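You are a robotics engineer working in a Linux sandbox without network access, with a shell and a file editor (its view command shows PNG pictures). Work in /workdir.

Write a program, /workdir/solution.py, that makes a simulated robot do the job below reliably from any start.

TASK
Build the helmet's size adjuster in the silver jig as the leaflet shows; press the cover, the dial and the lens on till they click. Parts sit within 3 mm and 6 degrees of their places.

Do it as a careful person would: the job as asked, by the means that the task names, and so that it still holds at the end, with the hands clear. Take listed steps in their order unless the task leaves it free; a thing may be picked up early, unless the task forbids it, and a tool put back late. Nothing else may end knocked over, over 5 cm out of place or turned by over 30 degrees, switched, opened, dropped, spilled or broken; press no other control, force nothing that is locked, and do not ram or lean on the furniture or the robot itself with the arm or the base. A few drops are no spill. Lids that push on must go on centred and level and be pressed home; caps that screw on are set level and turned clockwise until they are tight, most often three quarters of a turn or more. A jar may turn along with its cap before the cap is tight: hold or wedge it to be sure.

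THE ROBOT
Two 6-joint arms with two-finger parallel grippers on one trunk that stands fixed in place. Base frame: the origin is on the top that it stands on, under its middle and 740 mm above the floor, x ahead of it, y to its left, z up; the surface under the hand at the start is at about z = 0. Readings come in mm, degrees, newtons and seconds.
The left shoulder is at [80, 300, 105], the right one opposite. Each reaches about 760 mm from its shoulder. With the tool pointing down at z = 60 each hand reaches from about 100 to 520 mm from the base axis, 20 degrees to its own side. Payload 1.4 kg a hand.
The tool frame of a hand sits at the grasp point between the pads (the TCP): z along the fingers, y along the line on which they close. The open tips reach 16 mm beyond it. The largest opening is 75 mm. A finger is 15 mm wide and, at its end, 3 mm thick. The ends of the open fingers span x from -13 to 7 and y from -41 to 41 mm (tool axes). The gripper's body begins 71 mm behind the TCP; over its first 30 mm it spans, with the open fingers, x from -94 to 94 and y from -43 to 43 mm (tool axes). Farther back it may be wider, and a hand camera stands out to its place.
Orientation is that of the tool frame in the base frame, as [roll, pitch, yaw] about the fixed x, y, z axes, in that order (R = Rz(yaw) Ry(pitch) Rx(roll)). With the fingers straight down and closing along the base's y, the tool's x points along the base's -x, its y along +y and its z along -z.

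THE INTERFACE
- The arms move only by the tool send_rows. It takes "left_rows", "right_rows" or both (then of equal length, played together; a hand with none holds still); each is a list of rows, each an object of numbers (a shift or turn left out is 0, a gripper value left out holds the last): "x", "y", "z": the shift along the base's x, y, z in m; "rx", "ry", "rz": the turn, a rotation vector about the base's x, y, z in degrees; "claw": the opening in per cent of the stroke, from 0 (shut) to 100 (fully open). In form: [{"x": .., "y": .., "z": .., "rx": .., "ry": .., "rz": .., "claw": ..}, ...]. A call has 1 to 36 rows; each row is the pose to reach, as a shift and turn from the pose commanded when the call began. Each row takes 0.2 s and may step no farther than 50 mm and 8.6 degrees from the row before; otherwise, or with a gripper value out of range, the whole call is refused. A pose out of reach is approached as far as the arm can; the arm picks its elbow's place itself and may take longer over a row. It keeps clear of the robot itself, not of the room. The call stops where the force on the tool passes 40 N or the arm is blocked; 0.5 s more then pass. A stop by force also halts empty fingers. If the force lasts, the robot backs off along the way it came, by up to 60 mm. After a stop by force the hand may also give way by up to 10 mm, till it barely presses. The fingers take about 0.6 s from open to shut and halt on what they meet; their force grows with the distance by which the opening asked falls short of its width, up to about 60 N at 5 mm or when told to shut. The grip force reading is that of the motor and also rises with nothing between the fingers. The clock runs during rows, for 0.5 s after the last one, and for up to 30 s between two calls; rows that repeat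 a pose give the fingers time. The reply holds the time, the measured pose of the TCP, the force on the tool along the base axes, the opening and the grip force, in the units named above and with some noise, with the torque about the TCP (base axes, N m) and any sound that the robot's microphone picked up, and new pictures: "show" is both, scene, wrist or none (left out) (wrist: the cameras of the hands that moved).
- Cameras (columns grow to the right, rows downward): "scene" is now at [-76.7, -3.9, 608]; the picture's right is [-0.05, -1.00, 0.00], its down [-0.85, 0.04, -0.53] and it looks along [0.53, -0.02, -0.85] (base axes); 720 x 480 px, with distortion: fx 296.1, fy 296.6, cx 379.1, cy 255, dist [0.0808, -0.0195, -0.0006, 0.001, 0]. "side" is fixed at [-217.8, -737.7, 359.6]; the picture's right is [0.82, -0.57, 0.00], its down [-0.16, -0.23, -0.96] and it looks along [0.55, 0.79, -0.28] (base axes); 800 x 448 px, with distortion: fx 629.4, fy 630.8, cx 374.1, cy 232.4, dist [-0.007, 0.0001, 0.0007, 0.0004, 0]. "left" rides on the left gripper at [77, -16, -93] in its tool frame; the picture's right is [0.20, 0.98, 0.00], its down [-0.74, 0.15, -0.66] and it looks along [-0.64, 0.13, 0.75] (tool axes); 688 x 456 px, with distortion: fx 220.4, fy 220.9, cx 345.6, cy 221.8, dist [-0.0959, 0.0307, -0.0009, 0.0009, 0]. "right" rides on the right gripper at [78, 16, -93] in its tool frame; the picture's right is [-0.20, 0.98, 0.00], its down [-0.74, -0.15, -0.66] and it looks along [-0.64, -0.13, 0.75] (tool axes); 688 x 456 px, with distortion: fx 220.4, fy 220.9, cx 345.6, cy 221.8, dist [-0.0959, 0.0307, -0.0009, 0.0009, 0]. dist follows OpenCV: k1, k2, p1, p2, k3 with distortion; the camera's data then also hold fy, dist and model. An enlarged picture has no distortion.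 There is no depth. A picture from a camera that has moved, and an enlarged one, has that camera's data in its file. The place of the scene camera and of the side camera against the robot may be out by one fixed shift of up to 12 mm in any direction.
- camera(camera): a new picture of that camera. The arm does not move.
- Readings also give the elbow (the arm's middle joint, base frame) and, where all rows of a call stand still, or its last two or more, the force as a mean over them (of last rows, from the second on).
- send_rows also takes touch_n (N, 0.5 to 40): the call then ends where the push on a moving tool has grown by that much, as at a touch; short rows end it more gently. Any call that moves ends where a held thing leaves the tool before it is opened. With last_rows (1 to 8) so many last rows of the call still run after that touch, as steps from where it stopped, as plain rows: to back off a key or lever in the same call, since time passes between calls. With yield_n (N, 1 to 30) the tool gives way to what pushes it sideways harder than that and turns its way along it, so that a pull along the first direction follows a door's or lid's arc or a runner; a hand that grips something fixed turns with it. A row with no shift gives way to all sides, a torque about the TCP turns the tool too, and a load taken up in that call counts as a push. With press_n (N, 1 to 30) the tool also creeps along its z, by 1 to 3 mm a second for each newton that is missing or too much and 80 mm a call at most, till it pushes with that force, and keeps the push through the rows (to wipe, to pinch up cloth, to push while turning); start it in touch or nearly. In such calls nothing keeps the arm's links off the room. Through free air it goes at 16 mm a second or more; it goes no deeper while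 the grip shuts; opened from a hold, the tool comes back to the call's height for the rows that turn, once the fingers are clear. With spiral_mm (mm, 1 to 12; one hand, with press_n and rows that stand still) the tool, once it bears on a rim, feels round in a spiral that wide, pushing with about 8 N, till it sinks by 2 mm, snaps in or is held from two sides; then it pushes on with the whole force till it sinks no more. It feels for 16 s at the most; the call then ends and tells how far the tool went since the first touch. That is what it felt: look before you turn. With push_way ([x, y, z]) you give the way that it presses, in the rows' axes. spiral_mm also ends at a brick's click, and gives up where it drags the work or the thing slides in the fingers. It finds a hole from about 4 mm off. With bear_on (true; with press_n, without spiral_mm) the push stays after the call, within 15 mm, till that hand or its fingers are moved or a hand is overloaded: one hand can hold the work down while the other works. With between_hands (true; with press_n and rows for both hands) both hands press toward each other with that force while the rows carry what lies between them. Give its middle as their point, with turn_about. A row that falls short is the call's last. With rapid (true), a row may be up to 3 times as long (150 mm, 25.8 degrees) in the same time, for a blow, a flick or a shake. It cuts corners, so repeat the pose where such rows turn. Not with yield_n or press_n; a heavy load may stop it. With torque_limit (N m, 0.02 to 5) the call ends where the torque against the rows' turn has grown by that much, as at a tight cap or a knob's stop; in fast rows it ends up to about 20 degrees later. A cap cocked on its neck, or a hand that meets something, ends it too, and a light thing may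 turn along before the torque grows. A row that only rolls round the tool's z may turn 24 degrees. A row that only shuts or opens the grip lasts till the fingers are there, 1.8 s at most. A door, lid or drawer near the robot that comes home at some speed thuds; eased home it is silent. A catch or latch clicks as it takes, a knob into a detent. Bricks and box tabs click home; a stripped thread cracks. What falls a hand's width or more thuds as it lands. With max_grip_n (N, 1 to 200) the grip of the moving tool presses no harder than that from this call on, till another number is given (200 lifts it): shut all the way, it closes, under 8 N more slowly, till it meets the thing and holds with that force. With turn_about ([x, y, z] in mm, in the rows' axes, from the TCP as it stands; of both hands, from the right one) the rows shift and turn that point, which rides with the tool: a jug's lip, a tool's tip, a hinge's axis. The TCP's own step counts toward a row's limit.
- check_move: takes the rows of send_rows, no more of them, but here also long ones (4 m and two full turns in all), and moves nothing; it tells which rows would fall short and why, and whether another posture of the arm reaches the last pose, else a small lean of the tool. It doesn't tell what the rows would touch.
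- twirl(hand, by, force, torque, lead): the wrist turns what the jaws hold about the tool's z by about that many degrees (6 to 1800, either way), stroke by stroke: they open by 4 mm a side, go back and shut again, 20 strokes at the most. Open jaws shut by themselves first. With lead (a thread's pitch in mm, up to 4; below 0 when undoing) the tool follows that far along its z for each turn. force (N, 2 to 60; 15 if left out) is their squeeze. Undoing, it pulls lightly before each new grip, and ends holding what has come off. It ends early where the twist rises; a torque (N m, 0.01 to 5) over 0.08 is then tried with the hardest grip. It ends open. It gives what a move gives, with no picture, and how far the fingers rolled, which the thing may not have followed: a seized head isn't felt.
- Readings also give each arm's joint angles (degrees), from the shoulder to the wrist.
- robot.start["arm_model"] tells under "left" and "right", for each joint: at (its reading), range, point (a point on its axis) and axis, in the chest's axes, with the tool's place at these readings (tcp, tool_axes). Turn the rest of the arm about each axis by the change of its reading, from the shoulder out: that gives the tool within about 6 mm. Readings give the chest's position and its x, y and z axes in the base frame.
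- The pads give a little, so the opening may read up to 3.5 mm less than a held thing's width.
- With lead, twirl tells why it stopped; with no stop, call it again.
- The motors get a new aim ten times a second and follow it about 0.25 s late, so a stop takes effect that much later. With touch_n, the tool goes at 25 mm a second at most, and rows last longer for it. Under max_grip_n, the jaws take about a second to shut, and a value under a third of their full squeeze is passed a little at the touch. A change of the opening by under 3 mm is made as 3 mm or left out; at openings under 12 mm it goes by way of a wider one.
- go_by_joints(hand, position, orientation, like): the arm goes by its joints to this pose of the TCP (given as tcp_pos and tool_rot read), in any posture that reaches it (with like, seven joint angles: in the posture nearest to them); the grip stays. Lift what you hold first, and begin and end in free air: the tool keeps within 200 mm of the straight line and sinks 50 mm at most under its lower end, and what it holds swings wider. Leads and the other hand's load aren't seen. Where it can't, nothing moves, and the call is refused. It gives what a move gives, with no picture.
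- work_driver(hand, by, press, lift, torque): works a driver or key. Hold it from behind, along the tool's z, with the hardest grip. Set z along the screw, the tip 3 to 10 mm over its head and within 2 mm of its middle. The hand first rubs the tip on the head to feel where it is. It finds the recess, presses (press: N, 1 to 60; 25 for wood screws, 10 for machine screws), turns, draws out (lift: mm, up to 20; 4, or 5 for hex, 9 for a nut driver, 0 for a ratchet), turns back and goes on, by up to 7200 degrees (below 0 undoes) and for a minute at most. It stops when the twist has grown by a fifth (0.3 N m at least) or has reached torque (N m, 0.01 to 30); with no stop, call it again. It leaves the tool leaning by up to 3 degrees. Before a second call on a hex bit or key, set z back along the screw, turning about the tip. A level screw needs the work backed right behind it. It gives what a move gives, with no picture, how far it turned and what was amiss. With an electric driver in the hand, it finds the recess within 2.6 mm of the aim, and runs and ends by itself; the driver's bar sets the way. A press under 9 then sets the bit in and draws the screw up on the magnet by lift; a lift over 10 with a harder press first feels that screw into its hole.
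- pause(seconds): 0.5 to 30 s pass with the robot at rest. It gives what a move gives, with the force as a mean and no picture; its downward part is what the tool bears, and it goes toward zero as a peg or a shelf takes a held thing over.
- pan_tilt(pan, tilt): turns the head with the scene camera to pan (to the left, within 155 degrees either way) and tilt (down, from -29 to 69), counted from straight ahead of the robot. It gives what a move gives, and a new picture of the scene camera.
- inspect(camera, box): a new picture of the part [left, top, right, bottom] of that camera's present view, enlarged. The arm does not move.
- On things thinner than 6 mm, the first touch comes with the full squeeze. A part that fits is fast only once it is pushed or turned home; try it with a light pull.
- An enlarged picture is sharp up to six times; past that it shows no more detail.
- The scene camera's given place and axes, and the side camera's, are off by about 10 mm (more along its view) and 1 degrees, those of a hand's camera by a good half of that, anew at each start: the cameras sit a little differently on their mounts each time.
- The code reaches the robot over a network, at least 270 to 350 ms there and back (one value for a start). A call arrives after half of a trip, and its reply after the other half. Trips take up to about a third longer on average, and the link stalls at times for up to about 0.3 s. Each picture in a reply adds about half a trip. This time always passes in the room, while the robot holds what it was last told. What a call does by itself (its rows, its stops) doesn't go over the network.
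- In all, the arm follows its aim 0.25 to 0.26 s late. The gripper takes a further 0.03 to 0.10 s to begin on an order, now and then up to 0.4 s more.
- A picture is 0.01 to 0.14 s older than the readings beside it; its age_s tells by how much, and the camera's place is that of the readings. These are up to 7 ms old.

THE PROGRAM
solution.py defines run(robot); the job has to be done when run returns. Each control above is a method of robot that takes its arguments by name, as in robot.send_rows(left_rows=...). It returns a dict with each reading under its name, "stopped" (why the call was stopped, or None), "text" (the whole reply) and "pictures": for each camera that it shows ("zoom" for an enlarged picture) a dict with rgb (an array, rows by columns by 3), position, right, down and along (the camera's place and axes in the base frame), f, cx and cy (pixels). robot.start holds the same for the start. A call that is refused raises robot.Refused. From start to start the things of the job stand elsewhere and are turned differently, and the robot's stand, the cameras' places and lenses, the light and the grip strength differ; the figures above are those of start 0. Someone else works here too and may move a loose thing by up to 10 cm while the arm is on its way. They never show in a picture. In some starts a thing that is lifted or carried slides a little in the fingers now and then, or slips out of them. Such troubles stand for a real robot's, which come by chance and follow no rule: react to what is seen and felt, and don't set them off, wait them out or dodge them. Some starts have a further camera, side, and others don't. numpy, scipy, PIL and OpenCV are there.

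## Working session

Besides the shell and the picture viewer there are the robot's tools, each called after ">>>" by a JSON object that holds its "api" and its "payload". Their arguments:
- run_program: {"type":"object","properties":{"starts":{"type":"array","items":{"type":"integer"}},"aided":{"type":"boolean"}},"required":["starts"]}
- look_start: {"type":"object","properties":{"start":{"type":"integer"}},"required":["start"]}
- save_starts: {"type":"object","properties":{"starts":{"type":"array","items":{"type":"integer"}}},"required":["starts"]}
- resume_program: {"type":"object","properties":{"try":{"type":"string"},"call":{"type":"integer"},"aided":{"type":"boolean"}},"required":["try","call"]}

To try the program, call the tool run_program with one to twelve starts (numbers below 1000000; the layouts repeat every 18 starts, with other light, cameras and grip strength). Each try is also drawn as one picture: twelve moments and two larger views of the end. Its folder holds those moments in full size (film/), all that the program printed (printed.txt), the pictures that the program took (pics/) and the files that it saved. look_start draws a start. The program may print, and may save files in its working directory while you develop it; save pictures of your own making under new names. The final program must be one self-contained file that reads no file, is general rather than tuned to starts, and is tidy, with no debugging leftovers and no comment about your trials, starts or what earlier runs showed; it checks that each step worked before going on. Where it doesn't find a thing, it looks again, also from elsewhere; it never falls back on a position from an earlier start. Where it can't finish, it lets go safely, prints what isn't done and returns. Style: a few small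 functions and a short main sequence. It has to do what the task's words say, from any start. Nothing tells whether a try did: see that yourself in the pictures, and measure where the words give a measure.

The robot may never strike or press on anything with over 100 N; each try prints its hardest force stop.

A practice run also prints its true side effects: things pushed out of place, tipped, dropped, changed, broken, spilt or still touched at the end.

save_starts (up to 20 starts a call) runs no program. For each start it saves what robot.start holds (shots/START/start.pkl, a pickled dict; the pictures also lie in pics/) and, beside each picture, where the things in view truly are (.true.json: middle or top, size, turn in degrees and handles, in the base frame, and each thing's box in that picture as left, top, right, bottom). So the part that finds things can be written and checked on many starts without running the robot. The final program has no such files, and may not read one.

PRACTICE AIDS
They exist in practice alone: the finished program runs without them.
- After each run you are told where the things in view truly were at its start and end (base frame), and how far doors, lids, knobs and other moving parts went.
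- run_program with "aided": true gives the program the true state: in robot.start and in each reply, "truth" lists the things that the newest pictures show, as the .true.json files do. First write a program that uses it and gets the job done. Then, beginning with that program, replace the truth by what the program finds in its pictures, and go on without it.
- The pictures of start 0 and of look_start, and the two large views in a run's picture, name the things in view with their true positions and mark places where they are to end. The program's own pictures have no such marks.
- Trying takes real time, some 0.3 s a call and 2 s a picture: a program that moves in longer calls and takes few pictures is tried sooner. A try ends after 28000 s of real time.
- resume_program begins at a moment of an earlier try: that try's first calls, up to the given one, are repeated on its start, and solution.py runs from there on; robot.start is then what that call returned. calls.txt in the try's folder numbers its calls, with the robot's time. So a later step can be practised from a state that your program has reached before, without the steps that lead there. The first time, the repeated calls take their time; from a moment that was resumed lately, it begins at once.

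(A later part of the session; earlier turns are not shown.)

```bash
cd /workdir && cat src/c_shapes.py src/d_arm.py
```

```text
# ---------------------------------------------------------------- the things (mm; x along the length, z up)

def jig_shape(pad=(90.0, 127.0), pad_side=14.0, pad_tops=(14.55, 17.15), pin=115.0, pin_top=24.85):
    s = Shape()
    shoulder, face = rect(-145, 145, -39.8, 39.8, 10.8), rect(-145, 145, -39.8, 39.8, 11.95, inset=1)
    s.stack(rect(-145, 145, -39.8, 39.8, 0), shoulder, face, edges=False)
    s.loop(shoulder)
    s.loop(face)
    for end, top in zip((-1, 1), pad_tops):
        s.stack(*(rect(end * pad[0], end * pad[1], -pad_side, pad_side, z) for z in (12, top)))
        s.pin(2.5, top, pin_top, end * pin)
        for side in (-1, 1):
            s.circle(3.84, 12.1, end * 135, side * 30)
            for x0, x1, y0 in (29, 38.5, 16.5), (38.5, 45, 13):
                block = end * x0, end * x1, side * y0, side * 23
                s.stack(rect(*block, 12), rect(*block, 16.4), rect(*block, 18, inset=1.5))
    return s


def rail_tray_shape():
    s = Shape(2.0)
    s.stack(*(rect(-85, 85, -57.5, 57.5, z) for z in (0, 4)))
    for x in -49, 29:
        s.stack(*(rect(x - 4, x + 4, -51, 51, z) for z in (4, 12)))
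    for x, y in itertools.product((-77, 77), (-50, 50)):
        s.circle(3.8, 4.5, x, y)
    return s


def peg_tray_shape():
    s = Shape(2.0)
    s.stack(*(rect(-89.5, 89.5, -24, 24, z) for z in (0, 6)))
    for x, r in (-60, 5), (0, 9), (60, 8):
        s.drum(r, 6, 14, x)
        s.circle(r, 6.1, x)
    for x, y in itertools.product((-83, 83), (-18, 18)):
        s.circle(3.8, 6.5, x, y)
    return s


def leaflet_shape(half=209.5, run=0.56, foot=4.6, frame=7.65):
    """The leaning leaflet; its origin is the middle of its front foot."""
    s = Shape(3.0)
    s.solid(rect(-half, half, -2, 191, 0) + rect(-half, half, 263 * run, 191, 265))
    for inset in 0, frame:
        corners = (-1, 120), (-1, inset), (1, inset), (1, 120)
        s.line(*[(k * (half - inset), z * run - 2.5, foot + z) for k, z in corners])
    return s


def stand_shape():
    """The robot's own stand: the mast, and the feet and plates of the arms."""
    s = Shape()
    s.drum(54, 0, 48, limb=False)
    s.drum(45, 48, 110, limb=False)
    s.solid(rect(-35, 20, -22, 22, 110) + rect(-150, -70, -25, 25, 400))
    for k in (-1, 1):
        s.stack(rect(25, 95, k * 200, k * 400, 0), rect(25, 95, k * 200, k * 400, 2), edges=False)
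        s.drum(42, 2, 60, 60, k * 300, limb=False)
        s.drum(62, 60, 140, 60, k * 300, limb=False)
        for a, b in ((25, 208), (25, 270)), ((95, 210), (95, 270)), ((33, 200), (87, 200)):
            s.line((a[0], k * a[1], 2.05), (b[0], k * b[1], 2.05))
        for x, y in itertools.product((40, 80), (210, 250)):
            s.circle(3, 2.05, x, k * y)
    return s


def housing_shape(end=38.0, side=16.1, inner=12.67, floor=2.5, wall=10.77, chamfer=1.0, post=26.0):
    s = Shape()
    s.stack(rect(-end, end, -side, side, 0), rect(-end, end, -side, side, floor), edges=False)
    s.loop(rect(-end, end, -side, side, 0.1))
    s.pin(2.5, floor, post)
    section = [(side, floor), (side, wall - chamfer), (side - chamfer, wall),
               (inner + chamfer, wall), (inner, wall - chamfer), (inner, floor)]
    for k in (-1, 1):
        s.line((k * end, -inner, floor), (k * end, inner, floor))
        ends = [[(x, k * y, z) for y, z in section] for x in (-end, end)]
        s.solid(ends[0] + ends[1])
        for corners in ends + list(zip(*ends))[1:5]:
            s.line(*corners)
    return s


def band_shape(end=75.5, side=11.9, thick=2.5, hole=(-64.7, 3.6), slot=(18.4, 68.6, 8.6),
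               block=(-22.9, -3.8, 6.05, 14.1)):
    s = Shape()
    x0, x1, y = slot
    for piece in (-end, x0, -side, side), (x0, x1, -side, -y), (x0, x1, y, side), (x1, end, -side, side):
        s.stack(rect(*piece, 0), rect(*piece, thick), edges=False)
    for z in (0, thick):
        s.loop(rect(-end, end, -side, side, z))
        s.line((x0, y, z), (x0, -y, z), (x1, -y, z), (x1, y, z))
    s.circle(hole[1], thick, hole[0])
    foot, top = (rect(block[0], block[1], -block[2], block[2], z) for z in (thick, block[3]))
    s.solid(foot + top)
    s.loop(top)
    for column in zip(foot, top):
        s.line(*column)
    return s


def cover_shape(end=37.9, side=19.38, under=7.45, top=9.8, hole=6.6, tab=(25.2, 19.0)):
    s = Shape()
    s.stack(rect(-end, end, -side, side, under), rect(-end, end, -side, side, top))
    s.circle(hole, top)
    for k in (-1, 1):
        s.stack(*(rect(-tab[0], tab[0], k * 16.6, k * tab[1], z) for z in (0, under)))
    return s


def pinion_shape(r=5.8, bore=2.92, top=23.3, chamfer=0.5, root=5.96, tip=7.24, gear=(1.4, 7.45)):
    s = Shape(0.5)
    s.drum(6.6, 0.5, 6.6, limb=False)
    s.drum(r, 9, top - chamfer - 0.1)
    s.bored_top(r, bore, top, chamfer)
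    s.teeth(14, root, tip, gear)
    s.limbs.append((0, 0, tip - 0.12, *gear))
    s.circle(bore + chamfer, 0)
    s.circle(bore, chamfer)
    return s


def ring_shape(root=10.83, tip=12.4, bore=6.35, top=7.0, chamfer=0.5, foot=0.55):
    s = Shape(0.5)
    s.drum(11.4, 1.5, top - 1.5, limb=False)
    s.teeth(20, root, tip, (foot, top - chamfer))
    s.circle(bore + chamfer, top)
    s.circle(bore, top - chamfer)
    return s


def spacer_shape(r=9.5, bore=6.35, top=5.0, chamfer=0.5, foot=0.5):
    s = Shape(0.5)
    s.drum(r, foot, top - chamfer - 0.1)
    s.circle(r, foot)
    s.bored_top(r, bore, top, chamfer)
    return s


def dial_shape(r=17.22, recess=10.98, top=19.0, chamfer=0.6):
    s = Shape(0.7)
    s.drum(17.7, 0, 12, limb=False)
    s.drum(r, 13, top - chamfer - 0.1)
    s.bored_top(r, recess, top, chamfer)
    return s


def board_shape(r=10.39, cell=6.05, top=9.3, lamp=(2.54, 10.8), foot=0.1):
    s = Shape(0.5)
    s.drum(r, foot, top)
    s.drum(lamp[0], top, lamp[1], limb=False)
    for z in foot, cell, top:
        s.circle(r, z)
    s.circle(*lamp)
    return s


def lens_shape(r=14.5, wall=7.8, crown=(13.45, 10.25), foot=0.55):
    s = Shape(0.7)
    s.drum(r, foot, wall)
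    s.drum(crown[0] - 3, wall, 11.0, limb=False)
    for radius, z in (r, foot), (r, wall), crown:
        s.circle(radius, z)
    return s


def sketch(bore, *steps):
    """How a toothed round part looks from afar: smooth steps (radius, bottom, top) and a bore."""
    s = Shape(0.7)
    for r, bottom, top in steps:
        s.drum(r, bottom, top)
        s.circle(r + 0.05, bottom)
        s.circle(r + 0.05, top)
    for z in steps[0][1], steps[-1][2]:
        s.circle(bore, z)
    return s


def finger_shape(opening):
    """Both fingers in the tool frame, with those edges that the hand's camera sees against the background."""
    s = Shape()
    for k in (-1, 1):
        outer_tip, kink, heel, tip, back_tip, bend, back, root = (
            (x, k * (opening / 2 + y), z) for x, y, z in
            [(5.6, 2.83, 16.44), (5.57, 7.58, -10.69), (5.58, 25.24, -53.01), (5.79, -0.54, 15.4),
             (-5.21, -0.06, 15.98), (-16.19, -0.07, 4.79), (-49.9, 2.13, -32.32), (6.03, 3.15, -53.06)])
        s.line(heel, kink, outer_tip, tip, back_tip, bend, back)
        waist = [(x, k * (opening / 2 + y), -10) for x in (5.5, -31) for y in (0.9, 7.5)]
        s.solid(waist + [outer_tip, tip, back_tip, bend, np.add(back_tip, (0, k * 2.8, 0))])
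        s.solid(waist + [heel, root, back] + [(-60, k * (opening / 2 + y), -55) for y in (3, 25)])
    return s


# ---------------------------------------------------------------- the arms

FLIP = np.diag([-1.0, 1.0, -1.0])
WRIST_TO_TCP = np.array([44.0, 0.0, 166.3])
UPPER_ARM, FOREARM, FOREARM_BEND = 264.0, 252.2, 13.8
JOINT_RANGE = np.array([(-145, -85, 31.5, -87, -85, -117), (145, 115, 172, 87, 85, 117)])
FINGERTIP = np.array([0.0, 0.0, 16.0])


class Trouble(Exception):
    """A step did not work out."""


class NoWay(Trouble):
    """An arm can't get to a pose; it hasn't moved."""


def downward(yaw=0.0, tilt=0.0):
    """The tool pointing down; tilt leans the fingers away from the hand's camera."""
    return rot("z", yaw) @ rot("y", -tilt) @ FLIP


class Camera:
    def __init__(self, robot, name):
        self.robot, self.name = robot, name
        self.lens = robot.start["pictures"][name]

    @staticmethod
    def pose_of(picture):
        axes = Rotation.from_matrix(np.c_[picture["right"], picture["down"], picture["along"]])
        return pose(axes.as_matrix(), picture["position"])

    def enlarge(self, points):
        """A picture of the part of the view that holds these points, given in the camera's frame."""
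        lens, size = self.lens, np.array(self.lens["rgb"].shape[1::-1])
        flat = np.clip(points[:, :2] / np.maximum(points[:, 2:], 1), -1.6, 1.6)
        K = np.array([[lens["f"], 0, lens["cx"]], [0, lens["fy"], lens["cy"]], [0, 0, 1]])
        pixels = cv2.projectPoints(np.c_[flat, np.ones(len(flat))], np.zeros(3), np.zeros(3), K,
                                   np.array(lens["dist"]))[0][:, 0].clip(0, size)
        extent = size * np.clip((np.ptp(pixels, axis=0) / size).max(), 1 / 6, 1)
        corner = np.clip((pixels.min(axis=0) + pixels.max(axis=0) - extent) / 2, 0, size - extent)
        box = [int(v) for v in np.r_[corner, corner + extent]]
        return self.robot.inspect(camera=self.name, box=box)["pictures"]["zoom"]

    def panorama(self):
        """One sharp picture of the whole bench, pieced together from enlarged ones that are brought to one exposure."""
        f, left, top, width, height = 950.0, -1.02, -0.44, 0.68, 0.48
        rgb = np.zeros((int(2 * height * f), int(3 * width * f), 3), np.float32)
        for u, v in itertools.product(left + width * np.array([1, 0, 2]), (top + height, top)):
            tile = self.enlarge(np.array(rect(u - 0.02, u + width + 0.02, v - 0.01, v + height + 0.01, 1)))
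            k = f / tile["f"]
            shift = np.array([[k, 0, -left * f - k * tile["cx"]], [0, k, -top * f - k * tile["cy"]]])
            piece = cv2.warpAffine(tile["rgb"], shift, rgb.shape[1::-1], flags=cv2.INTER_CUBIC) + np.float32(1)
            covered = cv2.warpAffine(np.ones_like(tile["rgb"][..., 0]), shift, rgb.shape[1::-1])
            covered = cv2.erode(covered, np.ones((7, 7), np.uint8)) > 0
            shared = covered & (rgb[..., 0] > 0)
            gain = np.median(rgb[shared] / piece[shared], axis=0) if shared.any() else 1
            rgb[covered & ~shared] = gain * piece[covered & ~shared]
        return View({"rgb": rgb, "f": f, "cx": -left * f, "cy": -top * f}, self.pose_of(tile))


class Arm:
    """One arm. Its poses are where the hand truly is: the readings, corrected by what its camera has seen."""

    def __init__(self, robot, side):
        self.robot, self.side, self.sign = robot, side, 1 if side == "left" else -1
        self.shoulder = np.array([60.0, 300.0 * self.sign, 105.0])
        self.camera = Camera(robot, side)
        self.reply, self.error = robot.start, np.zeros(6)
        self.clicked = self.oriented = False
        self.mount = inv(self.reading()) @ Camera.pose_of(self.camera.lens)

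    def posture(self, T):
        """Swing, radius and height of the wrist, and pitch, lean and roll of the hand, for a tool pose."""
        x, y, z = apply(T, -WRIST_TO_TCP) - self.shoulder
        swing = math.degrees(math.atan2(y, x))
        M = rot("z", -swing) @ T[:3, :3] @ FLIP
        angles = math.atan2(M[0, 2], M[2, 2]), math.asin(np.clip(-M[1, 2], -1, 1)), math.atan2(M[1, 0], M[1, 1])
        return np.r_[swing, math.hypot(x, y), z, np.degrees(angles)]

    def tool(self, posture):
        swing, radius, height, pitch, lean, roll = posture
        R = rot("z", swing) @ rot("y", pitch) @ rot("x", lean) @ rot("z", roll) @ FLIP
        return pose(R, self.shoulder + rot("z", swing) @ [radius, 0, height] + R @ WRIST_TO_TCP)

    def joints(self, T):
        """The six joint angles for a tool pose, with the wrist's radius and the hand's pitch."""
        swing, radius, height, pitch, lean, roll = self.posture(T) - self.error
        u, v = radius - 20 + 74 * math.sin(math.radians(pitch)), height + 74 * math.cos(math.radians(pitch))
        span = min(max(math.hypot(u, v), 50), UPPER_ARM + FOREARM - 1)
        shoulder = math.degrees(math.atan2(u, v) - math.acos((UPPER_ARM ** 2 + span ** 2 - FOREARM ** 2)
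                                                             / (2 * UPPER_ARM * span)))
        elbow = FOREARM_BEND + math.degrees(math.acos((span ** 2 - UPPER_ARM ** 2 - FOREARM ** 2)
                                                      / (2 * UPPER_ARM * FOREARM)))
        return np.array([swing, shoulder, elbow, pitch + 180 - shoulder - elbow, lean, roll]), radius, pitch

    def slack(self, *poses):
        """How far, in degrees, the arm stays from its joints' limits and its own foot; below 0 out of reach."""
        slacks = []
        for joints, radius, pitch in map(self.joints, poses):
            lean, roll = joints[4] * np.sign(joints[5]), abs(joints[5])
            least_radius = max(145 + 1.5 * pitch + 0.5 * lean + 0.35 * max(0, 70 - roll),
                               207 + 0.6 * pitch - 1.4 * roll)
            slacks += [*(joints - JOINT_RANGE[0]), *(JOINT_RANGE[1] - joints), (radius - least_radius) / 3]
        return min(slacks)

    def bones(self, T):
        """Shoulder, elbow, both wrist joints and the back of the gripper, for a tool pose."""
        (swing, shoulder, *_), _, pitch = self.joints(T)
        turn, wrist = rot("z", swing), apply(T, -WRIST_TO_TCP)
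        root = self.shoulder + turn @ (20, 0, 0)
        return np.array([root, root + turn @ rot("y", shoulder) @ (0, 0, UPPER_ARM),
                         wrist + turn @ rot("y", pitch) @ (0, 0, 74), wrist, apply(T, (-44, 0, -110))])

    def bulk(self):
        """The room that the arm takes up now."""
        s, T = Shape(), self.pose()
        bones = self.bones(T)
        for a, b, r in zip(bones, bones[1:], (30, 46, 46, 46)):
            s.beam(a, b, r)
        s.solid(apply(T, rect(-25, 25, -60, 60, 35) + rect(-110, 110, -70, 70, -70) + rect(-110, 110, -70, 70, -120)))
        return s

    def reading(self):
        angles = self.reply[self.side + "_tool_rot"]
        return pose(Rotation.from_euler("xyz", angles, degrees=True).as_matrix(), self.reply[self.side + "_tcp_pos"])

    def pose(self):
        return self.tool(self.posture(self.reading()) + self.error)

    def opening(self):
        return self.reply[self.side + "_opening"]

    def load(self):
        """How hard the hand bears down."""
        return self.reply[self.side + "_ft_force"][2]

    def correct(self, seen, known):
        """Take in that a thing whose pose is known was seen at another pose."""
        self.error = self.posture(known @ inv(seen) @ self.pose()) - self.posture(self.reading())

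    def look(self, points, screens=()):
        T = self.pose()
        picture = self.camera.enlarge(apply(inv(T @ self.mount), points))
        return View(picture, T @ self.mount, [(finger_shape(self.opening()), T, 0.7), *screens])

    def calibrate(self):
        """Find how the camera sits on the hand, from a picture of the open fingers."""
        picture = self.camera.enlarge(apply(inv(self.mount), around([(0, -40, 0), (0, 40, 0)], 25)))
        T, share = locate(finger_shape(self.opening()), View(picture, self.mount), np.eye(4), 25,
                          (7, 7, 7, 0.6, 0.6, 0.6))
        log("  calibrate", self.side, "%.2f" % share, gap(np.eye(4), T))  #DEV
        if share < 0.7:
            raise Trouble(f"the {self.side} hand's fingers don't show clearly")
        self.mount = inv(T) @ self.mount

    def lifted(self, T, height, radius=None):
        """T raised to at least this height, with the wrist at this radius or as far in as the reach asks for."""
        posture = self.posture(raised(T, max(0, height - T[2, 3])))
        posture[1] = radius or posture[1]
        while self.slack(self.tool(posture)) < 2 and posture[1] > 250:
            posture[1] -= 5
        return self.tool(posture)

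    def between(self, A, B, pace=1.0):
        """Tool poses from A to B, a row apart."""
        a, b = self.posture(A), self.posture(B)
        probes = [self.tool(a + (b - a) * k / 8) for k in range(9)]
        steps = np.array([gap(P, Q) for P, Q in zip(probes, probes[1:])]).reshape(-1, 2, 3)
        n = math.ceil(8 * (np.linalg.norm(steps, axis=2) / (40 * pace, 7.5)).max() - 1e-4)
        return [self.tool(a + (b - a) * k / n) for k in range(1, n + 1)]

    def call(self, control, steps, opening, **options):
        """Hand rows, given as steps from the present pose, to one of the robot's controls."""
        claw = {} if opening is None else {"claw": float(np.clip(opening / 0.755, 0, 100))}
        rows = [dict(zip(("x", "y", "z", "rx", "ry", "rz"), map(float, np.r_[s[:3] / 1000, s[3:]])), **claw)
                for s in steps]
        try:
            return control(**{self.side + "_rows": rows}, **options)
        except self.robot.Refused as refusal:
            raise Trouble(f"a move was refused ({refusal})")

    def send(self, steps, opening=None, **options):
        """Play rows. Returns why they were stopped, if they were."""
        self.reply = self.call(self.robot.send_rows, steps, opening, **options)
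        self.clicked |= "heard: snap" in self.reply["text"]
        return self.reply["stopped"]

    def aims(self, poses):
        return [self.tool(self.posture(T) - self.error) for T in poses]

    def can_follow(self, poses, opening=None):
        """Whether the robot finds the way through these poses within reach and clear of itself."""
        steps = [gap(self.reading(), T) for T in self.aims(poses[::-1 - len(poses) // 36][::-1])]
        for before, step in zip(steps, steps[1:]):
            step[3:] -= 360 * unit(step[3:]) * (norm(step[3:] - before[3:]) > 180)
        text = self.call(self.robot.check_move, steps, opening)["text"]  #DEV
        if "fall short" in text: log("  CHECK", len(steps), self.posture(poses[-1]), text[:260])  #DEV
        return "fall short" not in text  #DEV
        return "fall short" not in self.call(self.robot.check_move, steps, opening)["text"]

    def follow(self, poses, opening=None, **options):
        aims, start = self.aims(poses), self.reading()
        for k in range(0, len(aims), 35):
            chunk = aims[k:k + 35]
            if self.send([gap(start, T) for T in chunk + chunk[-1:]], opening, **options):
                raise Trouble(f"the {self.side} arm was stopped ({self.reply['stopped']})")
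            start = chunk[-1]
            if norm(gap(start, self.reading())) > 40:
                raise Trouble(f"the {self.side} arm was held up")

    def move(self, T, pace=0.4):
        self.follow(self.between(self.pose(), T, pace))

    def settle(self, T, within, height, turn=0.8, tries=7):
        """Go to T and correct till the fingertips are within so many mm of their place, or bear on something."""
        if self.slack(T) < 0.5:
            raise Trouble(f"the {self.side} arm doesn't reach far enough")
        miss = np.zeros(6)
        for _ in range(tries):
            now, before = self.pose(), miss
            miss = np.r_[apply(T, FINGERTIP) - apply(now, FINGERTIP), gap(now, T)[3:]]
            level = norm(miss[3:5]) < 1.0 and abs(miss[5]) < turn
            if level and norm(miss[:2]) < within and abs(miss[2]) < height or self.load() > 6 and miss[2] < 0:
                return
            overshot = miss[2] * before[2] < 0 and abs(miss[2]) > max(3, abs(before[2]) / 2)
            self.move(raised(moved(now, miss[:3]) if level else T, -0.5 * miss[2] * overshot))
        if norm(gap(self.pose(), T)) > 10:
            raise Trouble(f"the {self.side} arm doesn't get to its place")

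    def press(self, force, rows=8):
        self.send([np.zeros(6)] * rows, press_n=force, push_way=[0, 0, -1])

    def wring(self, centre, force):
        """Turn to and fro about the upright through a point, while pressing."""
        turns = [pose(rot("z", a), centre - rot("z", a) @ centre) for a in (5, 10, 13, 7, 0, -7, -13, -10, -5, 0)]
        self.follow([turn @ self.pose() for turn in turns], press_n=force, push_way=[0, 0, -1])

    def ease(self):
        """Take back a push, till the hand barely presses."""
        for _ in range(6):
            if self.load() > 2.5:
                self.send([np.r_[0, 0, 0.7 * self.load() * k, 0, 0, 0] for k in (0.5, 1, 1)])

    def grip(self, opening):
        self.send([np.zeros(6)] * 3, opening)
```

```bash
cd /workdir && cat src/e_find.py src/f_plan.py
```

```text
# ---------------------------------------------------------------- finding things in a picture of the bench

LEANING = LEVEL + tuple(rot(rot("z", a)[0], 22) for a in range(0, 360, 45))
PROPPED = (tuple(rot("y", pitch) for pitch in (0, 6, -6, 12, -12, 17, -17))
           + tuple(rot("y", pitch) @ rot("x", roll) for pitch in (0, 8, -8) for roll in (22, -22, 48, -48)))
TOPPLED = LEVEL + tuple(rot("z", a) @ rot("y", LYING) for a in range(0, 360, 15))


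@dataclass(eq=False)
class Thing:
    name: str
    shape: Shape
    colour: tuple = None  # least and greatest hue, saturation and brightness, against the bench top
    edge: float = 0.0     # it shows a straight edge at least this long (0: it is round)
    rests: tuple = LEVEL  # the ways in which it may lie
    pose: np.ndarray = None
    clarity: float = 0.0  # how well it showed there; from 1 on there is little doubt
    misses: list = field(default_factory=list)  # places where a closer look didn't find it

    def distance(self, points):
        return self.shape.distance(apply(inv(self.pose), points))

    def missed_at(self, T):
        return sum(norm(T[:2, 3] - place[:2]) < 15 for place in self.misses)

    def apart(self, A, B, eye):
        """How far its middle at one pose seems, to an eye, to lie from its middle at another."""
        middle = self.shape.corners().mean(axis=0)
        return norm(np.cross(unit(apply(A, middle) - eye), apply(B, middle) - eye))

    def extent(self, T, margin):
        return around(apply(T, self.shape.corners()), margin)


class Search:
    """Finds things in a view, one after the other; the edges of those found no longer count for the rest."""

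    def __init__(self, view, masks):
        self.view, self.masks = view, masks
        self.claimed = np.zeros(view.rgb.shape[:2], np.uint8)
        grid = np.mgrid[:view.size[0]:12, :view.size[1]:12].reshape(2, -1).T
        bench = grid[self.in_range(view.on_level(grid, 0))]
        white = np.median(view.rgb[bench[:, 1], bench[:, 0]], axis=0)
        self.hsv = cv2.cvtColor(cv2.GaussianBlur(np.float32(view.rgb / white), (0, 0), 1), cv2.COLOR_RGB2HSV)
        self.scale = view.f / np.median(view.project(view.on_level(bench, 0))[1][:, 2])
        grey = np.uint8(np.clip(view.rgb.mean(axis=2) / white.mean() * 160, 0, 255))
        self.segments = cv2.createLineSegmentDetector(cv2.LSD_REFINE_STD, 0.8, 0.6, 0.8).detect(grey)[0]

    def in_sight(self, points):
        eye = self.view.T[:3, 3]
        return ~np.any([shape.hides(apply(inv(T), points + (0, 0, 6)), apply(inv(T), eye), grow)
                        for shape, T, grow in self.masks], axis=0)

    def in_range(self, points):
        return (points[:, 0] > -30) & (points[:, 0] < 670) & (np.abs(points[:, 1]) < 600) & self.in_sight(points)

    def at(self, image, pixels):
        u, v = np.clip(pixels, 0, self.view.size - 1).astype(int).T
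        return image[v, u]

    def claim(self, thing):
        points = apply(thing.pose, self.view.visible(thing.shape, thing.pose)[0])
        for pixel in self.view.project(points)[0].astype(int):
            cv2.circle(self.claimed, pixel, 3, 1, -1)
        for _, _, corners in thing.shape.solids:
            hull = cv2.convexHull(np.int32(self.view.project(apply(thing.pose, corners))[0]))
            cv2.polylines(self.claimed, [hull], True, 1, 5)
        rows, columns = np.nonzero(self.claimed)
        self.view.maps[:, rows // 2 + MAP_BORDER, columns // 2 + MAP_BORDER] = 0

    def likeness(self, thing):
        """For each pixel, the share of its surroundings that has the thing's colour, or else has edges."""
        if thing.colour is None:
            image = cv2.resize(self.view.maps.max(axis=0)[MAP_BORDER:-MAP_BORDER, MAP_BORDER:-MAP_BORDER],
                               self.view.size)
        else:
            hue, low, high = self.hsv[..., 0], *np.reshape(thing.colour, (3, 2)).T
            image = ((hue - low[0]) % 360 <= high[0] - low[0]) & cv2.inRange(self.hsv[..., 1:], low[1:], high[1:]) > 0
        return cv2.GaussianBlur(np.float32(image), (0, 0), 6 * self.scale)

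    def spot_guesses(self, thing, likeness):
        spots = likeness - cv2.blur(likeness, (int(60 * self.scale),) * 2)
        peaks = np.argwhere((spots == cv2.dilate(spots, np.ones((15, 15), np.uint8))) & (spots > 0.04))[:, ::-1]
        peaks = peaks[self.in_range(self.view.on_level(peaks, 5))]
        for pixel in peaks[np.argsort(-self.at(spots, peaks))[:8 if thing.colour else 50]]:
            for R in thing.rests:
                yield pixel, R

    def edge_guesses(self, thing):
        for ends in np.reshape(self.segments, (-1, 2, 2)):
            a, b = self.view.on_level(ends, 5)
            if norm(a - b) < thing.edge or not self.in_range((a + b)[None] / 2)[0]:
                continue
            if self.at(self.claimed, np.linspace(*ends, 10)).mean() > 0.7:
                continue
            nx, ny, nz = np.cross(*self.view.rays(ends))
            for R, sense in itertools.product(thing.rests, (-1, 1)):
                swing = math.acos(np.clip(-nz * R[2, 0] / R[0, 0] / math.hypot(nx, ny), -1, 1))
                yield ends.mean(axis=0), rot("z", math.degrees(math.atan2(ny, nx) + sense * swing)) @ R

    def set_down(self, shape, T, supports):
        """T moved along the line of sight to the lowest place where the shape sinks into nothing."""
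        sight, points = T[:3, 3] - self.view.T[:3, 3], apply(T, np.r_[shape.points[::3], shape.points[::3] + (0, 0, 2)])
        lifts = np.arange(0, 30, 0.5) - apply(T, shape.corners())[:, 2].min()
        near = [thing for thing in supports if thing.distance(points).min() < 30]
        for step in np.outer(lifts, sight / sight[2]):
            if all(thing.distance(points + step).min() > -1 for thing in near):
                break
        return moved(T, step)

    def find(self, thing, supports):
        """The poses at which the picture seems to show a thing, each with how clearly it does; the best first."""
        view, shape, likeness = self.view, thing.shape, self.likeness(thing)
        middle, corners = shape.points.mean(axis=0), shape.corners()

        def weighed(T, within):
            T, evidence = view.slide(shape, T, within)
            centre = apply(T, middle[None])
            tint = min(1, self.at(likeness, view.project(centre)[0])[0] / 0.15) if thing.colour else 1
            facing = min(1, T[:3, 2] @ unit(view.T[:3, 3] - centre[0]) / 0.5) if thing.edge else 1
            odds = (1 if tilt_of(T) < 18 else 0.9) * 0.7 ** thing.missed_at(T)
            return evidence * tint * facing * odds * self.in_range(centre)[0], T

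        rough, reach = [], np.abs(corners).max() - thing.edge / 2 + 5 if thing.edge else 6 + 0.6 * corners.max()
        for pixel, R in self.edge_guesses(thing) if thing.edge else self.spot_guesses(thing, likeness):
            T = pose(R, view.on_level(pixel, (R @ middle)[2] - (corners @ R[2]).min())[0] - R @ middle)
            rough.append(weighed(T, reach))
        fits, tried = [], []
        for _, T in sorted(rough, key=FIRST, reverse=True):
            if len(tried) < 12 and all(norm(gap(T, other)) > 4 for other in tried):
                tried.append(T)
                tilt, rise = (5, 8) if thing.rests is PROPPED else (0.3, 0.5) if tilt_of(T) < 1 else (4, 2)
                for rise, spreads in (rise, (4, 3, 2)), (1, (2, 1.5, 1, 1)):
                    T = view.slide(shape, self.set_down(shape, lying(T) if toppled(T) else T, supports), 4)[0]
                    T, share = fit(shape, [view], T, (4, 4, rise, tilt, tilt, 5), spreads)
                if getattr(self, 'verbose', 0): print(thing.name, T[:3, 3], round(yaw_of(T)), round(tilt_of(T)), round(share, 2), round(weighed(T, 0)[0], 1), self.in_sight(apply(T, corners)).mean())  #DEV
                if share > 0.4:
                    shown = self.in_sight(apply(T, corners)).mean()
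                    fits.append((weighed(T, 0)[0] * share * shown ** 2 / (1.15 * math.sqrt(corners.max())), T))
        found, eye = [], view.T[:3, 3]
        for clarity, T in sorted(fits, key=FIRST, reverse=True):
            if clarity > 0.35 and all(thing.apart(T, B, eye) > 10 or toppled(T) != toppled(B) for _, B in found):
                found.append((clarity, T))
        return found


@dataclass(eq=False)
class Part(Thing):
    detail: Shape = None     # its shape for close looks
    profile: Shape = None    # the same, when it lies on its side
    seat: np.ndarray = None  # its place in the jig
    turns: tuple = (0,)      # the turns that leave it looking the same
    grip: tuple = None       # where the fingertips take it (x, z), and its width there
    offsets: tuple = ()      # other places along it where they can take it, to set it down anew
    entry: float = 0.0       # this high above its seat it begins to go in
    onto: str = None         # the part that centres it
    push: tuple = None       # for pressing it till it clicks: the fingers' opening, and the level that they bear on
    fitted: bool = False
    attempts: list = field(default_factory=list)  # arm and tool pose of each pick that hasn't succeeded
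    barred: list = field(default_factory=list)    # the same, for picks to which there was no way

    @property
    def round(self):
        return not self.edge

    def looks(self, T):
        return self.profile if self.profile and toppled(T) else self.detail


def fixtures():
    return [Thing("robot", stand_shape(), pose=np.eye(4), clarity=math.inf),
            Thing("leaflet", leaflet_shape(), edge=150),
            Thing("jig", jig_shape(), edge=100),
            Thing("rail tray", rail_tray_shape(), (200, 228, 0.11, 0.3, 0.3, 0.85), edge=60),
            Thing("peg tray", peg_tray_shape(), (200, 228, 0.11, 0.3, 0.2, 0.85), edge=60)]


def parts():
    """The parts, in the leaflet's order."""
    def part(name, detail, colour, seat, grip, entry, turns=tuple(range(0, 360, 15)), shape=None, **more):
        return Part(name, shape or detail, colour, detail=detail, seat=upright(seat[:3], seat[3]), turns=turns,
                    grip=grip, entry=entry, **more)

    return [
        part("housing", housing_shape(), (0, 360, 0, 0.15, 0, 0.56), (0, 0, 12, 0), (0, 3, 32.2), 6,
             turns=(0, 180), edge=25, offsets=(-30, 30)),
        part("left band", band_shape(), None, (-50.4, 0, 14.7, 0), (-13.4, 6, 12.1), 10.2,
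             turns=(0,), rests=PROPPED, edge=40),
        part("right band", band_shape(), None, (50.4, 0, 17.3, 180), (-13.4, 6, 12.1), 7.6,
             turns=(0,), rests=PROPPED, edge=40),
        part("pinion", pinion_shape(), None, (0, 0, 14.5, 0), (0, 11, 11.7), 23.5,
             shape=sketch(3, (6.7, 0.8, 7.6), (5.7, 7.6, 23.2)), rests=TOPPLED, onto="housing",
             profile=pinion_shape(bore=2.84, root=5.85, tip=7.14, gear=(0.4, 7.6))),
        part("cover", cover_shape(), (190, 210, 0.22, 1, 0.4, 2), (0, 0, 15.9, 0), (0, 3.5, 38.8), 14.5,
             turns=(0, 180), edge=25, offsets=(-30, 30), onto="pinion", push=(21, 9.8)),
        part("ratchet ring", ring_shape(), (14, 35, 0.35, 1, 0.4, 2), (0, 0, 25.85, 0), (0, 1.8, 24.4), 12,
             shape=sketch(6.6, (11.6, 0.5, 6.8)), rests=LEANING, onto="pinion"),
        part("spacer", spacer_shape(), (33, 52, 0.35, 1, 0.3, 1.5), (0, 0, 32.85, 0), (0, 1, 19), 5,
             rests=LEANING, onto="pinion"),
        part("dial", dial_shape(), (262, 292, 0.14, 1, 0.3, 2), (0, 0, 26.9, 0), (0, 7, 36), 11,
             onto="ratchet ring", push=(0, 15)),
        part("lamp board", board_shape(), (115, 155, 0.13, 1, 0.3, 2), (0, 0, 41.8, 0), (0, 5, 20.8), 4.2,
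             onto="dial"),
        part("lens", lens_shape(), (345, 372, 0.4, 1, 0.4, 2), (0, 0, 45.9, 0), (0, 2.5, 29), 6.7,
             onto="dial", push=(0, 12))]


# ---------------------------------------------------------------- choosing grasps, places and routes

GAP = 11.0       # the open fingers are this much wider than a part
REGRASP = 30.0   # the cost of setting a part down to take it anew; costs are about degrees of tilt


@dataclass
class Grasp:
    arm: Arm = None
    tool: np.ndarray = None  # the tool's pose in the part's frame
    cost: float = math.inf
    blocker: Part = None     # what has to be moved first


@functools.cache
def hand_points(shut, opening):
    """Points on the fingers, all along their stroke, and on the gripper's body; and the room that each needs."""
    profile = [(5.6, 16), (0, 16), (-5.2, 16), (-10.7, 10.4), (-16, 4.8), (-27, -7), (-38, -20), (-50, -32),
               (5.6, 8), (5.6, 0), (5.6, -10), (5.6, -30), (5.6, -52), (-8, 3), (-14, -10)]
    fingers = [(x, k * y, z) for x, z in profile for k in (-1, 1)
               for y in np.linspace(shut / 2 + 1, opening / 2 + np.interp(-z, (-16, 10.7, 53), (2.8, 7.6, 25.2)), 3)]
    body = list(itertools.product(spaced(94, 14), spaced(43, 15), [-71]))
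    body += itertools.product((-94, 0, 94), (-43, 43), [-105])
    return np.array(fingers + body), np.r_[np.zeros(len(fingers)), np.full(len(body), 12.0)]


def grasp_of(part, yaw, tilt):
    """The tool's pose in the frame of a part; a hand that takes it from the side reaches past its axis."""
    R, lift = downward(yaw, tilt), 5.5 * abs(math.sin(math.radians(tilt)))
    x, z, _ = part.grip
    return backed(pose(R, (x, 0, z + lift) - R @ FINGERTIP), -np.interp(abs(tilt), (60, LYING), (0, 3.5)))


def lean_of(T):
    """How far a tool pose leans from pointing straight down."""
    return 180 - tilt_of(T)


def strain(arm, T, *others):
    """How awkward a tool pose is for an arm, which also has to reach the other poses."""
    slack = arm.slack(T, *others)
    if slack < 1.5:
        return math.inf
    _, radius, _, _, _, roll = arm.posture(T)
    return max(0, 10 - slack) + 12 * max(0, 3.5 - slack) + 0.02 * abs(roll) + 0.02 * abs(radius - 300)


class Planner:
    def __init__(self, arms, things):
        self.arms, self.things = arms, things

    def others(self, part, loose=False):
        return [thing for thing in self.things if thing is not part and thing.pose is not None
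                and (not loose or isinstance(thing, Part) and not thing.fitted)]

    def room(self, arm, T, part, opening, load=()):
        """How near the arm and a load (points, tool frame) come to anything but the part, and to what."""
        points, margins = hand_points(part.grip[2] if part else 0, opening)
        bones = arm.bones(T)
        limbs = np.linspace(bones[1:-1], bones[2:], 4).reshape(-1, 3)
        points = np.vstack([apply(T, np.vstack([points, *load])) + (0, 0, 3), limbs])
        margins = np.r_[margins, np.zeros(len(points) - len(margins) - len(limbs)), np.full(len(limbs), 50)]
        gaps = [((thing.distance(points) - margins).min(), thing) for thing in self.others(part)]
        return min(gaps + [((points[:, 2] - margins).min(), None)], key=FIRST)

    def crowding(self, arm, T, part):
        """The cost of a tight fit for the open hand, and the loose part to be moved first, if there is one."""
        room, thing = self.room(arm, T, part, part.grip[2] + GAP)
        if room < 0.5 and thing in self.others(part, loose=True):
            return 25, thing
        return 7 * max(0, 4 - room) if room > -15 else math.inf, None

    def in_the_way(self, part, T, margin):
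        """A loose part that would come within margin of this one, on its way up from T."""
        points = np.vstack([apply(raised(T, height), part.shape.skin(4)) for height in (5, 10, 15)])
        return next((thing for thing in self.others(part, loose=True) if thing.distance(points).min() < margin), None)

    def seating(self, arm, part, hold, jig):
        """Cost and pose for putting a part, held in this way, into the jig; and the part in the way of the hand."""
        goals = [jig @ part.seat @ upright((0, 0, 0), turn) for turn in part.turns]
        lean = lean_of(goals[0] @ inv(hold))
        costs = [(strain(arm, T, raised(T, part.entry + 22)), goal) for goal in goals for T in [goal @ inv(hold)]]
        cost, goal = min(costs, key=FIRST)
        if lean > 21 or cost == math.inf:
            return math.inf, None, None
        crowding, blocker = self.crowding(arm, goal @ inv(hold), part)
        return (cost + lean + crowding if crowding < 28 else math.inf), goal, blocker

    def grasps(self, part, place, jig):
        """Every kind of grasp for a part that lies at a place, with the cost of what follows the pick."""
        tilts = (60, -60, LYING, -LYING) if toppled(place) else (0, 8, -8, 16, -16, 24, -24, 28, -28, 32, -32, 40)
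        for arm, yaw, tilt in itertools.product(self.arms, (0,) if len(part.turns) > 1 else (0, 180), tilts):
            tool, regrasp = grasp_of(part, yaw, tilt), REGRASP + abs(tilt) + 60 * (abs(tilt) > 70)
            cost, _, blocker = self.seating(arm, part, inv(tool), jig)
            yield Grasp(arm, tool, cost, blocker) if cost < regrasp + 25 * bool(blocker) else Grasp(arm, tool, regrasp)
            yield from (Grasp(arm, moved(tool, (offset, 0, 0)), regrasp + 15) for offset in part.offsets)

    def best_pick(self, part, place, grasps):
        """The cheapest of these grasps, at any of its turns, for a part that lies at a place."""
        options, best = [], Grasp()
        for grasp, turn in itertools.product(grasps, part.turns):
            arm, tool = grasp.arm, upright((0, 0, 0), turn) @ grasp.tool
            T = place @ tool
            cost = grasp.cost + 0.3 * lean_of(T) + strain(arm, T, backed(T, 40), raised(T, 22))
            cost += sum(25 for other, tried in part.attempts if other is arm and norm(gap(tried, T)) < 25)
            if not any(other is arm and norm(gap(tried, T)) < 7 for other, tried in part.barred):
                options.append(replace(grasp, tool=tool, cost=cost))
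        for grasp in sorted(options, key=COST):
            if grasp.cost < best.cost:
                crowding, neighbour = self.crowding(grasp.arm, place @ grasp.tool, part)
                grasp = replace(grasp, cost=grasp.cost + crowding, blocker=neighbour or grasp.blocker)
                best = min(best, grasp, key=COST)
        return best

    def pick(self, part, jig):
        best = self.best_pick(part, part.pose, self.grasps(part, part.pose, jig))
        if best.cost == math.inf:
            raise Trouble(f"the {part.name} is out of reach")
        return best

    def spot(self, arm, part, hold, jig):
        """A free place on the bench for a part held in this way, from which it can well be taken further.
        A part that is held aslant is put down leaning, one that is held from the side is put down lying."""
        slant = lean_of(inv(hold))
        lean = rot(unit(np.cross(inv(hold)[:3, 2], (0, 0, -1))), slant if slant > 70 else np.clip(slant - 39, 0, 20))
        grasps = list(self.grasps(part, pose(lean), jig))
        least = min(map(COST, grasps))
        grasps = [replace(grasp, cost=grasp.cost - least) for grasp in grasps if grasp.cost < least + 25]
        here, outline, options = arm.pose()[:2, 3], part.shape.skin(5), []
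        due = next(thing for thing in self.things if isinstance(thing, Part) and not thing.fitted)
        for x, y in itertools.product(range(130, 470, 30), range(-420, 421, 30)):
            if min(thing.distance(np.array([(x, y, 2.0)])).min() for thing in self.others(part)) > 32:
                way = 0.02 * norm(here - (x, y)) + 0.02 * norm(jig[:2, 3] - (x, y))
                way += 0.3 * max(0, 180 - norm(due.pose[:2, 3] - (x, y))) * (due is not part)
                for yaw in range(0, 360, 20):
                    goal = upright((x, y, 0), yaw) @ pose(lean, (0, 0, -(outline @ lean[2]).min()))
                    options.append((way + strain(arm, goal @ inv(hold), raised(goal @ inv(hold), 40)), yaw, goal))
        best, onward = (math.inf, None), {}
        for cost, yaw, goal in sorted(options, key=FIRST):
            if cost >= best[0]:
                break
            key = (*goal[:2, 3], 0 if part.round and not toppled(goal) else yaw)
            if key not in onward:
                room = min(thing.distance(apply(goal, outline) + (0, 0, 1)).min() for thing in self.others(part))
                onward[key] = 0.5 * max(0, 35 - room) + 10 * max(0, 15 - room)
                if cost + onward[key] < best[0]:
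                    onward[key] += min(60, self.best_pick(part, at_rest(goal), grasps).cost)
            if cost + onward[key] < best[0]:
                cost += onward[key] + self.crowding(arm, raised(goal @ inv(hold), 2), part)[0]
                best = min(best, (cost, goal), key=FIRST)
        if best[1] is None:
            raise Trouble(f"there is no free place for the {part.name}")
        return best[1]

    def lookouts(self, arm, place):
        """Tool poses from which the hand's camera looks down on a place, the handiest first."""
        options = [(strain(arm, T) + 0.1 * back + 0.2 * abs(side), T)
                   for yaw, back, side in itertools.product(range(0, 360, 30), range(0, 250, 60), (0, -70, 70))
                   for T in [pose(downward(yaw), place * (1, 1, 0) + rot("z", yaw) @ (-back, side, 95))]]
        for cost, T in sorted(options, key=FIRST):
            if cost < math.inf and -arm.sign * arm.posture(T)[0] < 70 and self.room(arm, T, None, 75)[0] > 30:
                yield T

    def routes(self, arm, goal, least, part=None, hold=None):
        """Tool poses up, across and down to the goal: the lowest roomy ways first, then those with the least room."""
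        load = [] if hold is None else [apply(hold, part.shape.skin(12))]
        start, tight = arm.pose(), []
        for radius, height in itertools.product((None, 300, 230, 190), (55, 80, 105, 135)):
            ends = [arm.lifted(T, height, radius) for T in (start, goal)]
            ways = [arm.lifted(start, height), *ends, arm.lifted(goal, height)]
            across = [T for A, B in zip(ways, ways[1:]) for T in arm.between(A, B)]
            room = min([self.room(arm, T, part if load else None, 50, load)[0] if arm.slack(T) > 0 else -50
                        for T in across], default=math.inf)
            poses = arm.between(start, ways[0], 0.6) + across + arm.between(ways[-1], goal, 0.6)
            if room > 22:
                self.route_room = room  #DEV
                yield poses
            elif room > least:
                tight.append((room, poses))
        for self.route_room, poses in sorted(tight, key=FIRST, reverse=True): yield poses  #DEV
        return  #DEV
        yield from map(SECOND, sorted(tight, key=FIRST, reverse=True))
```

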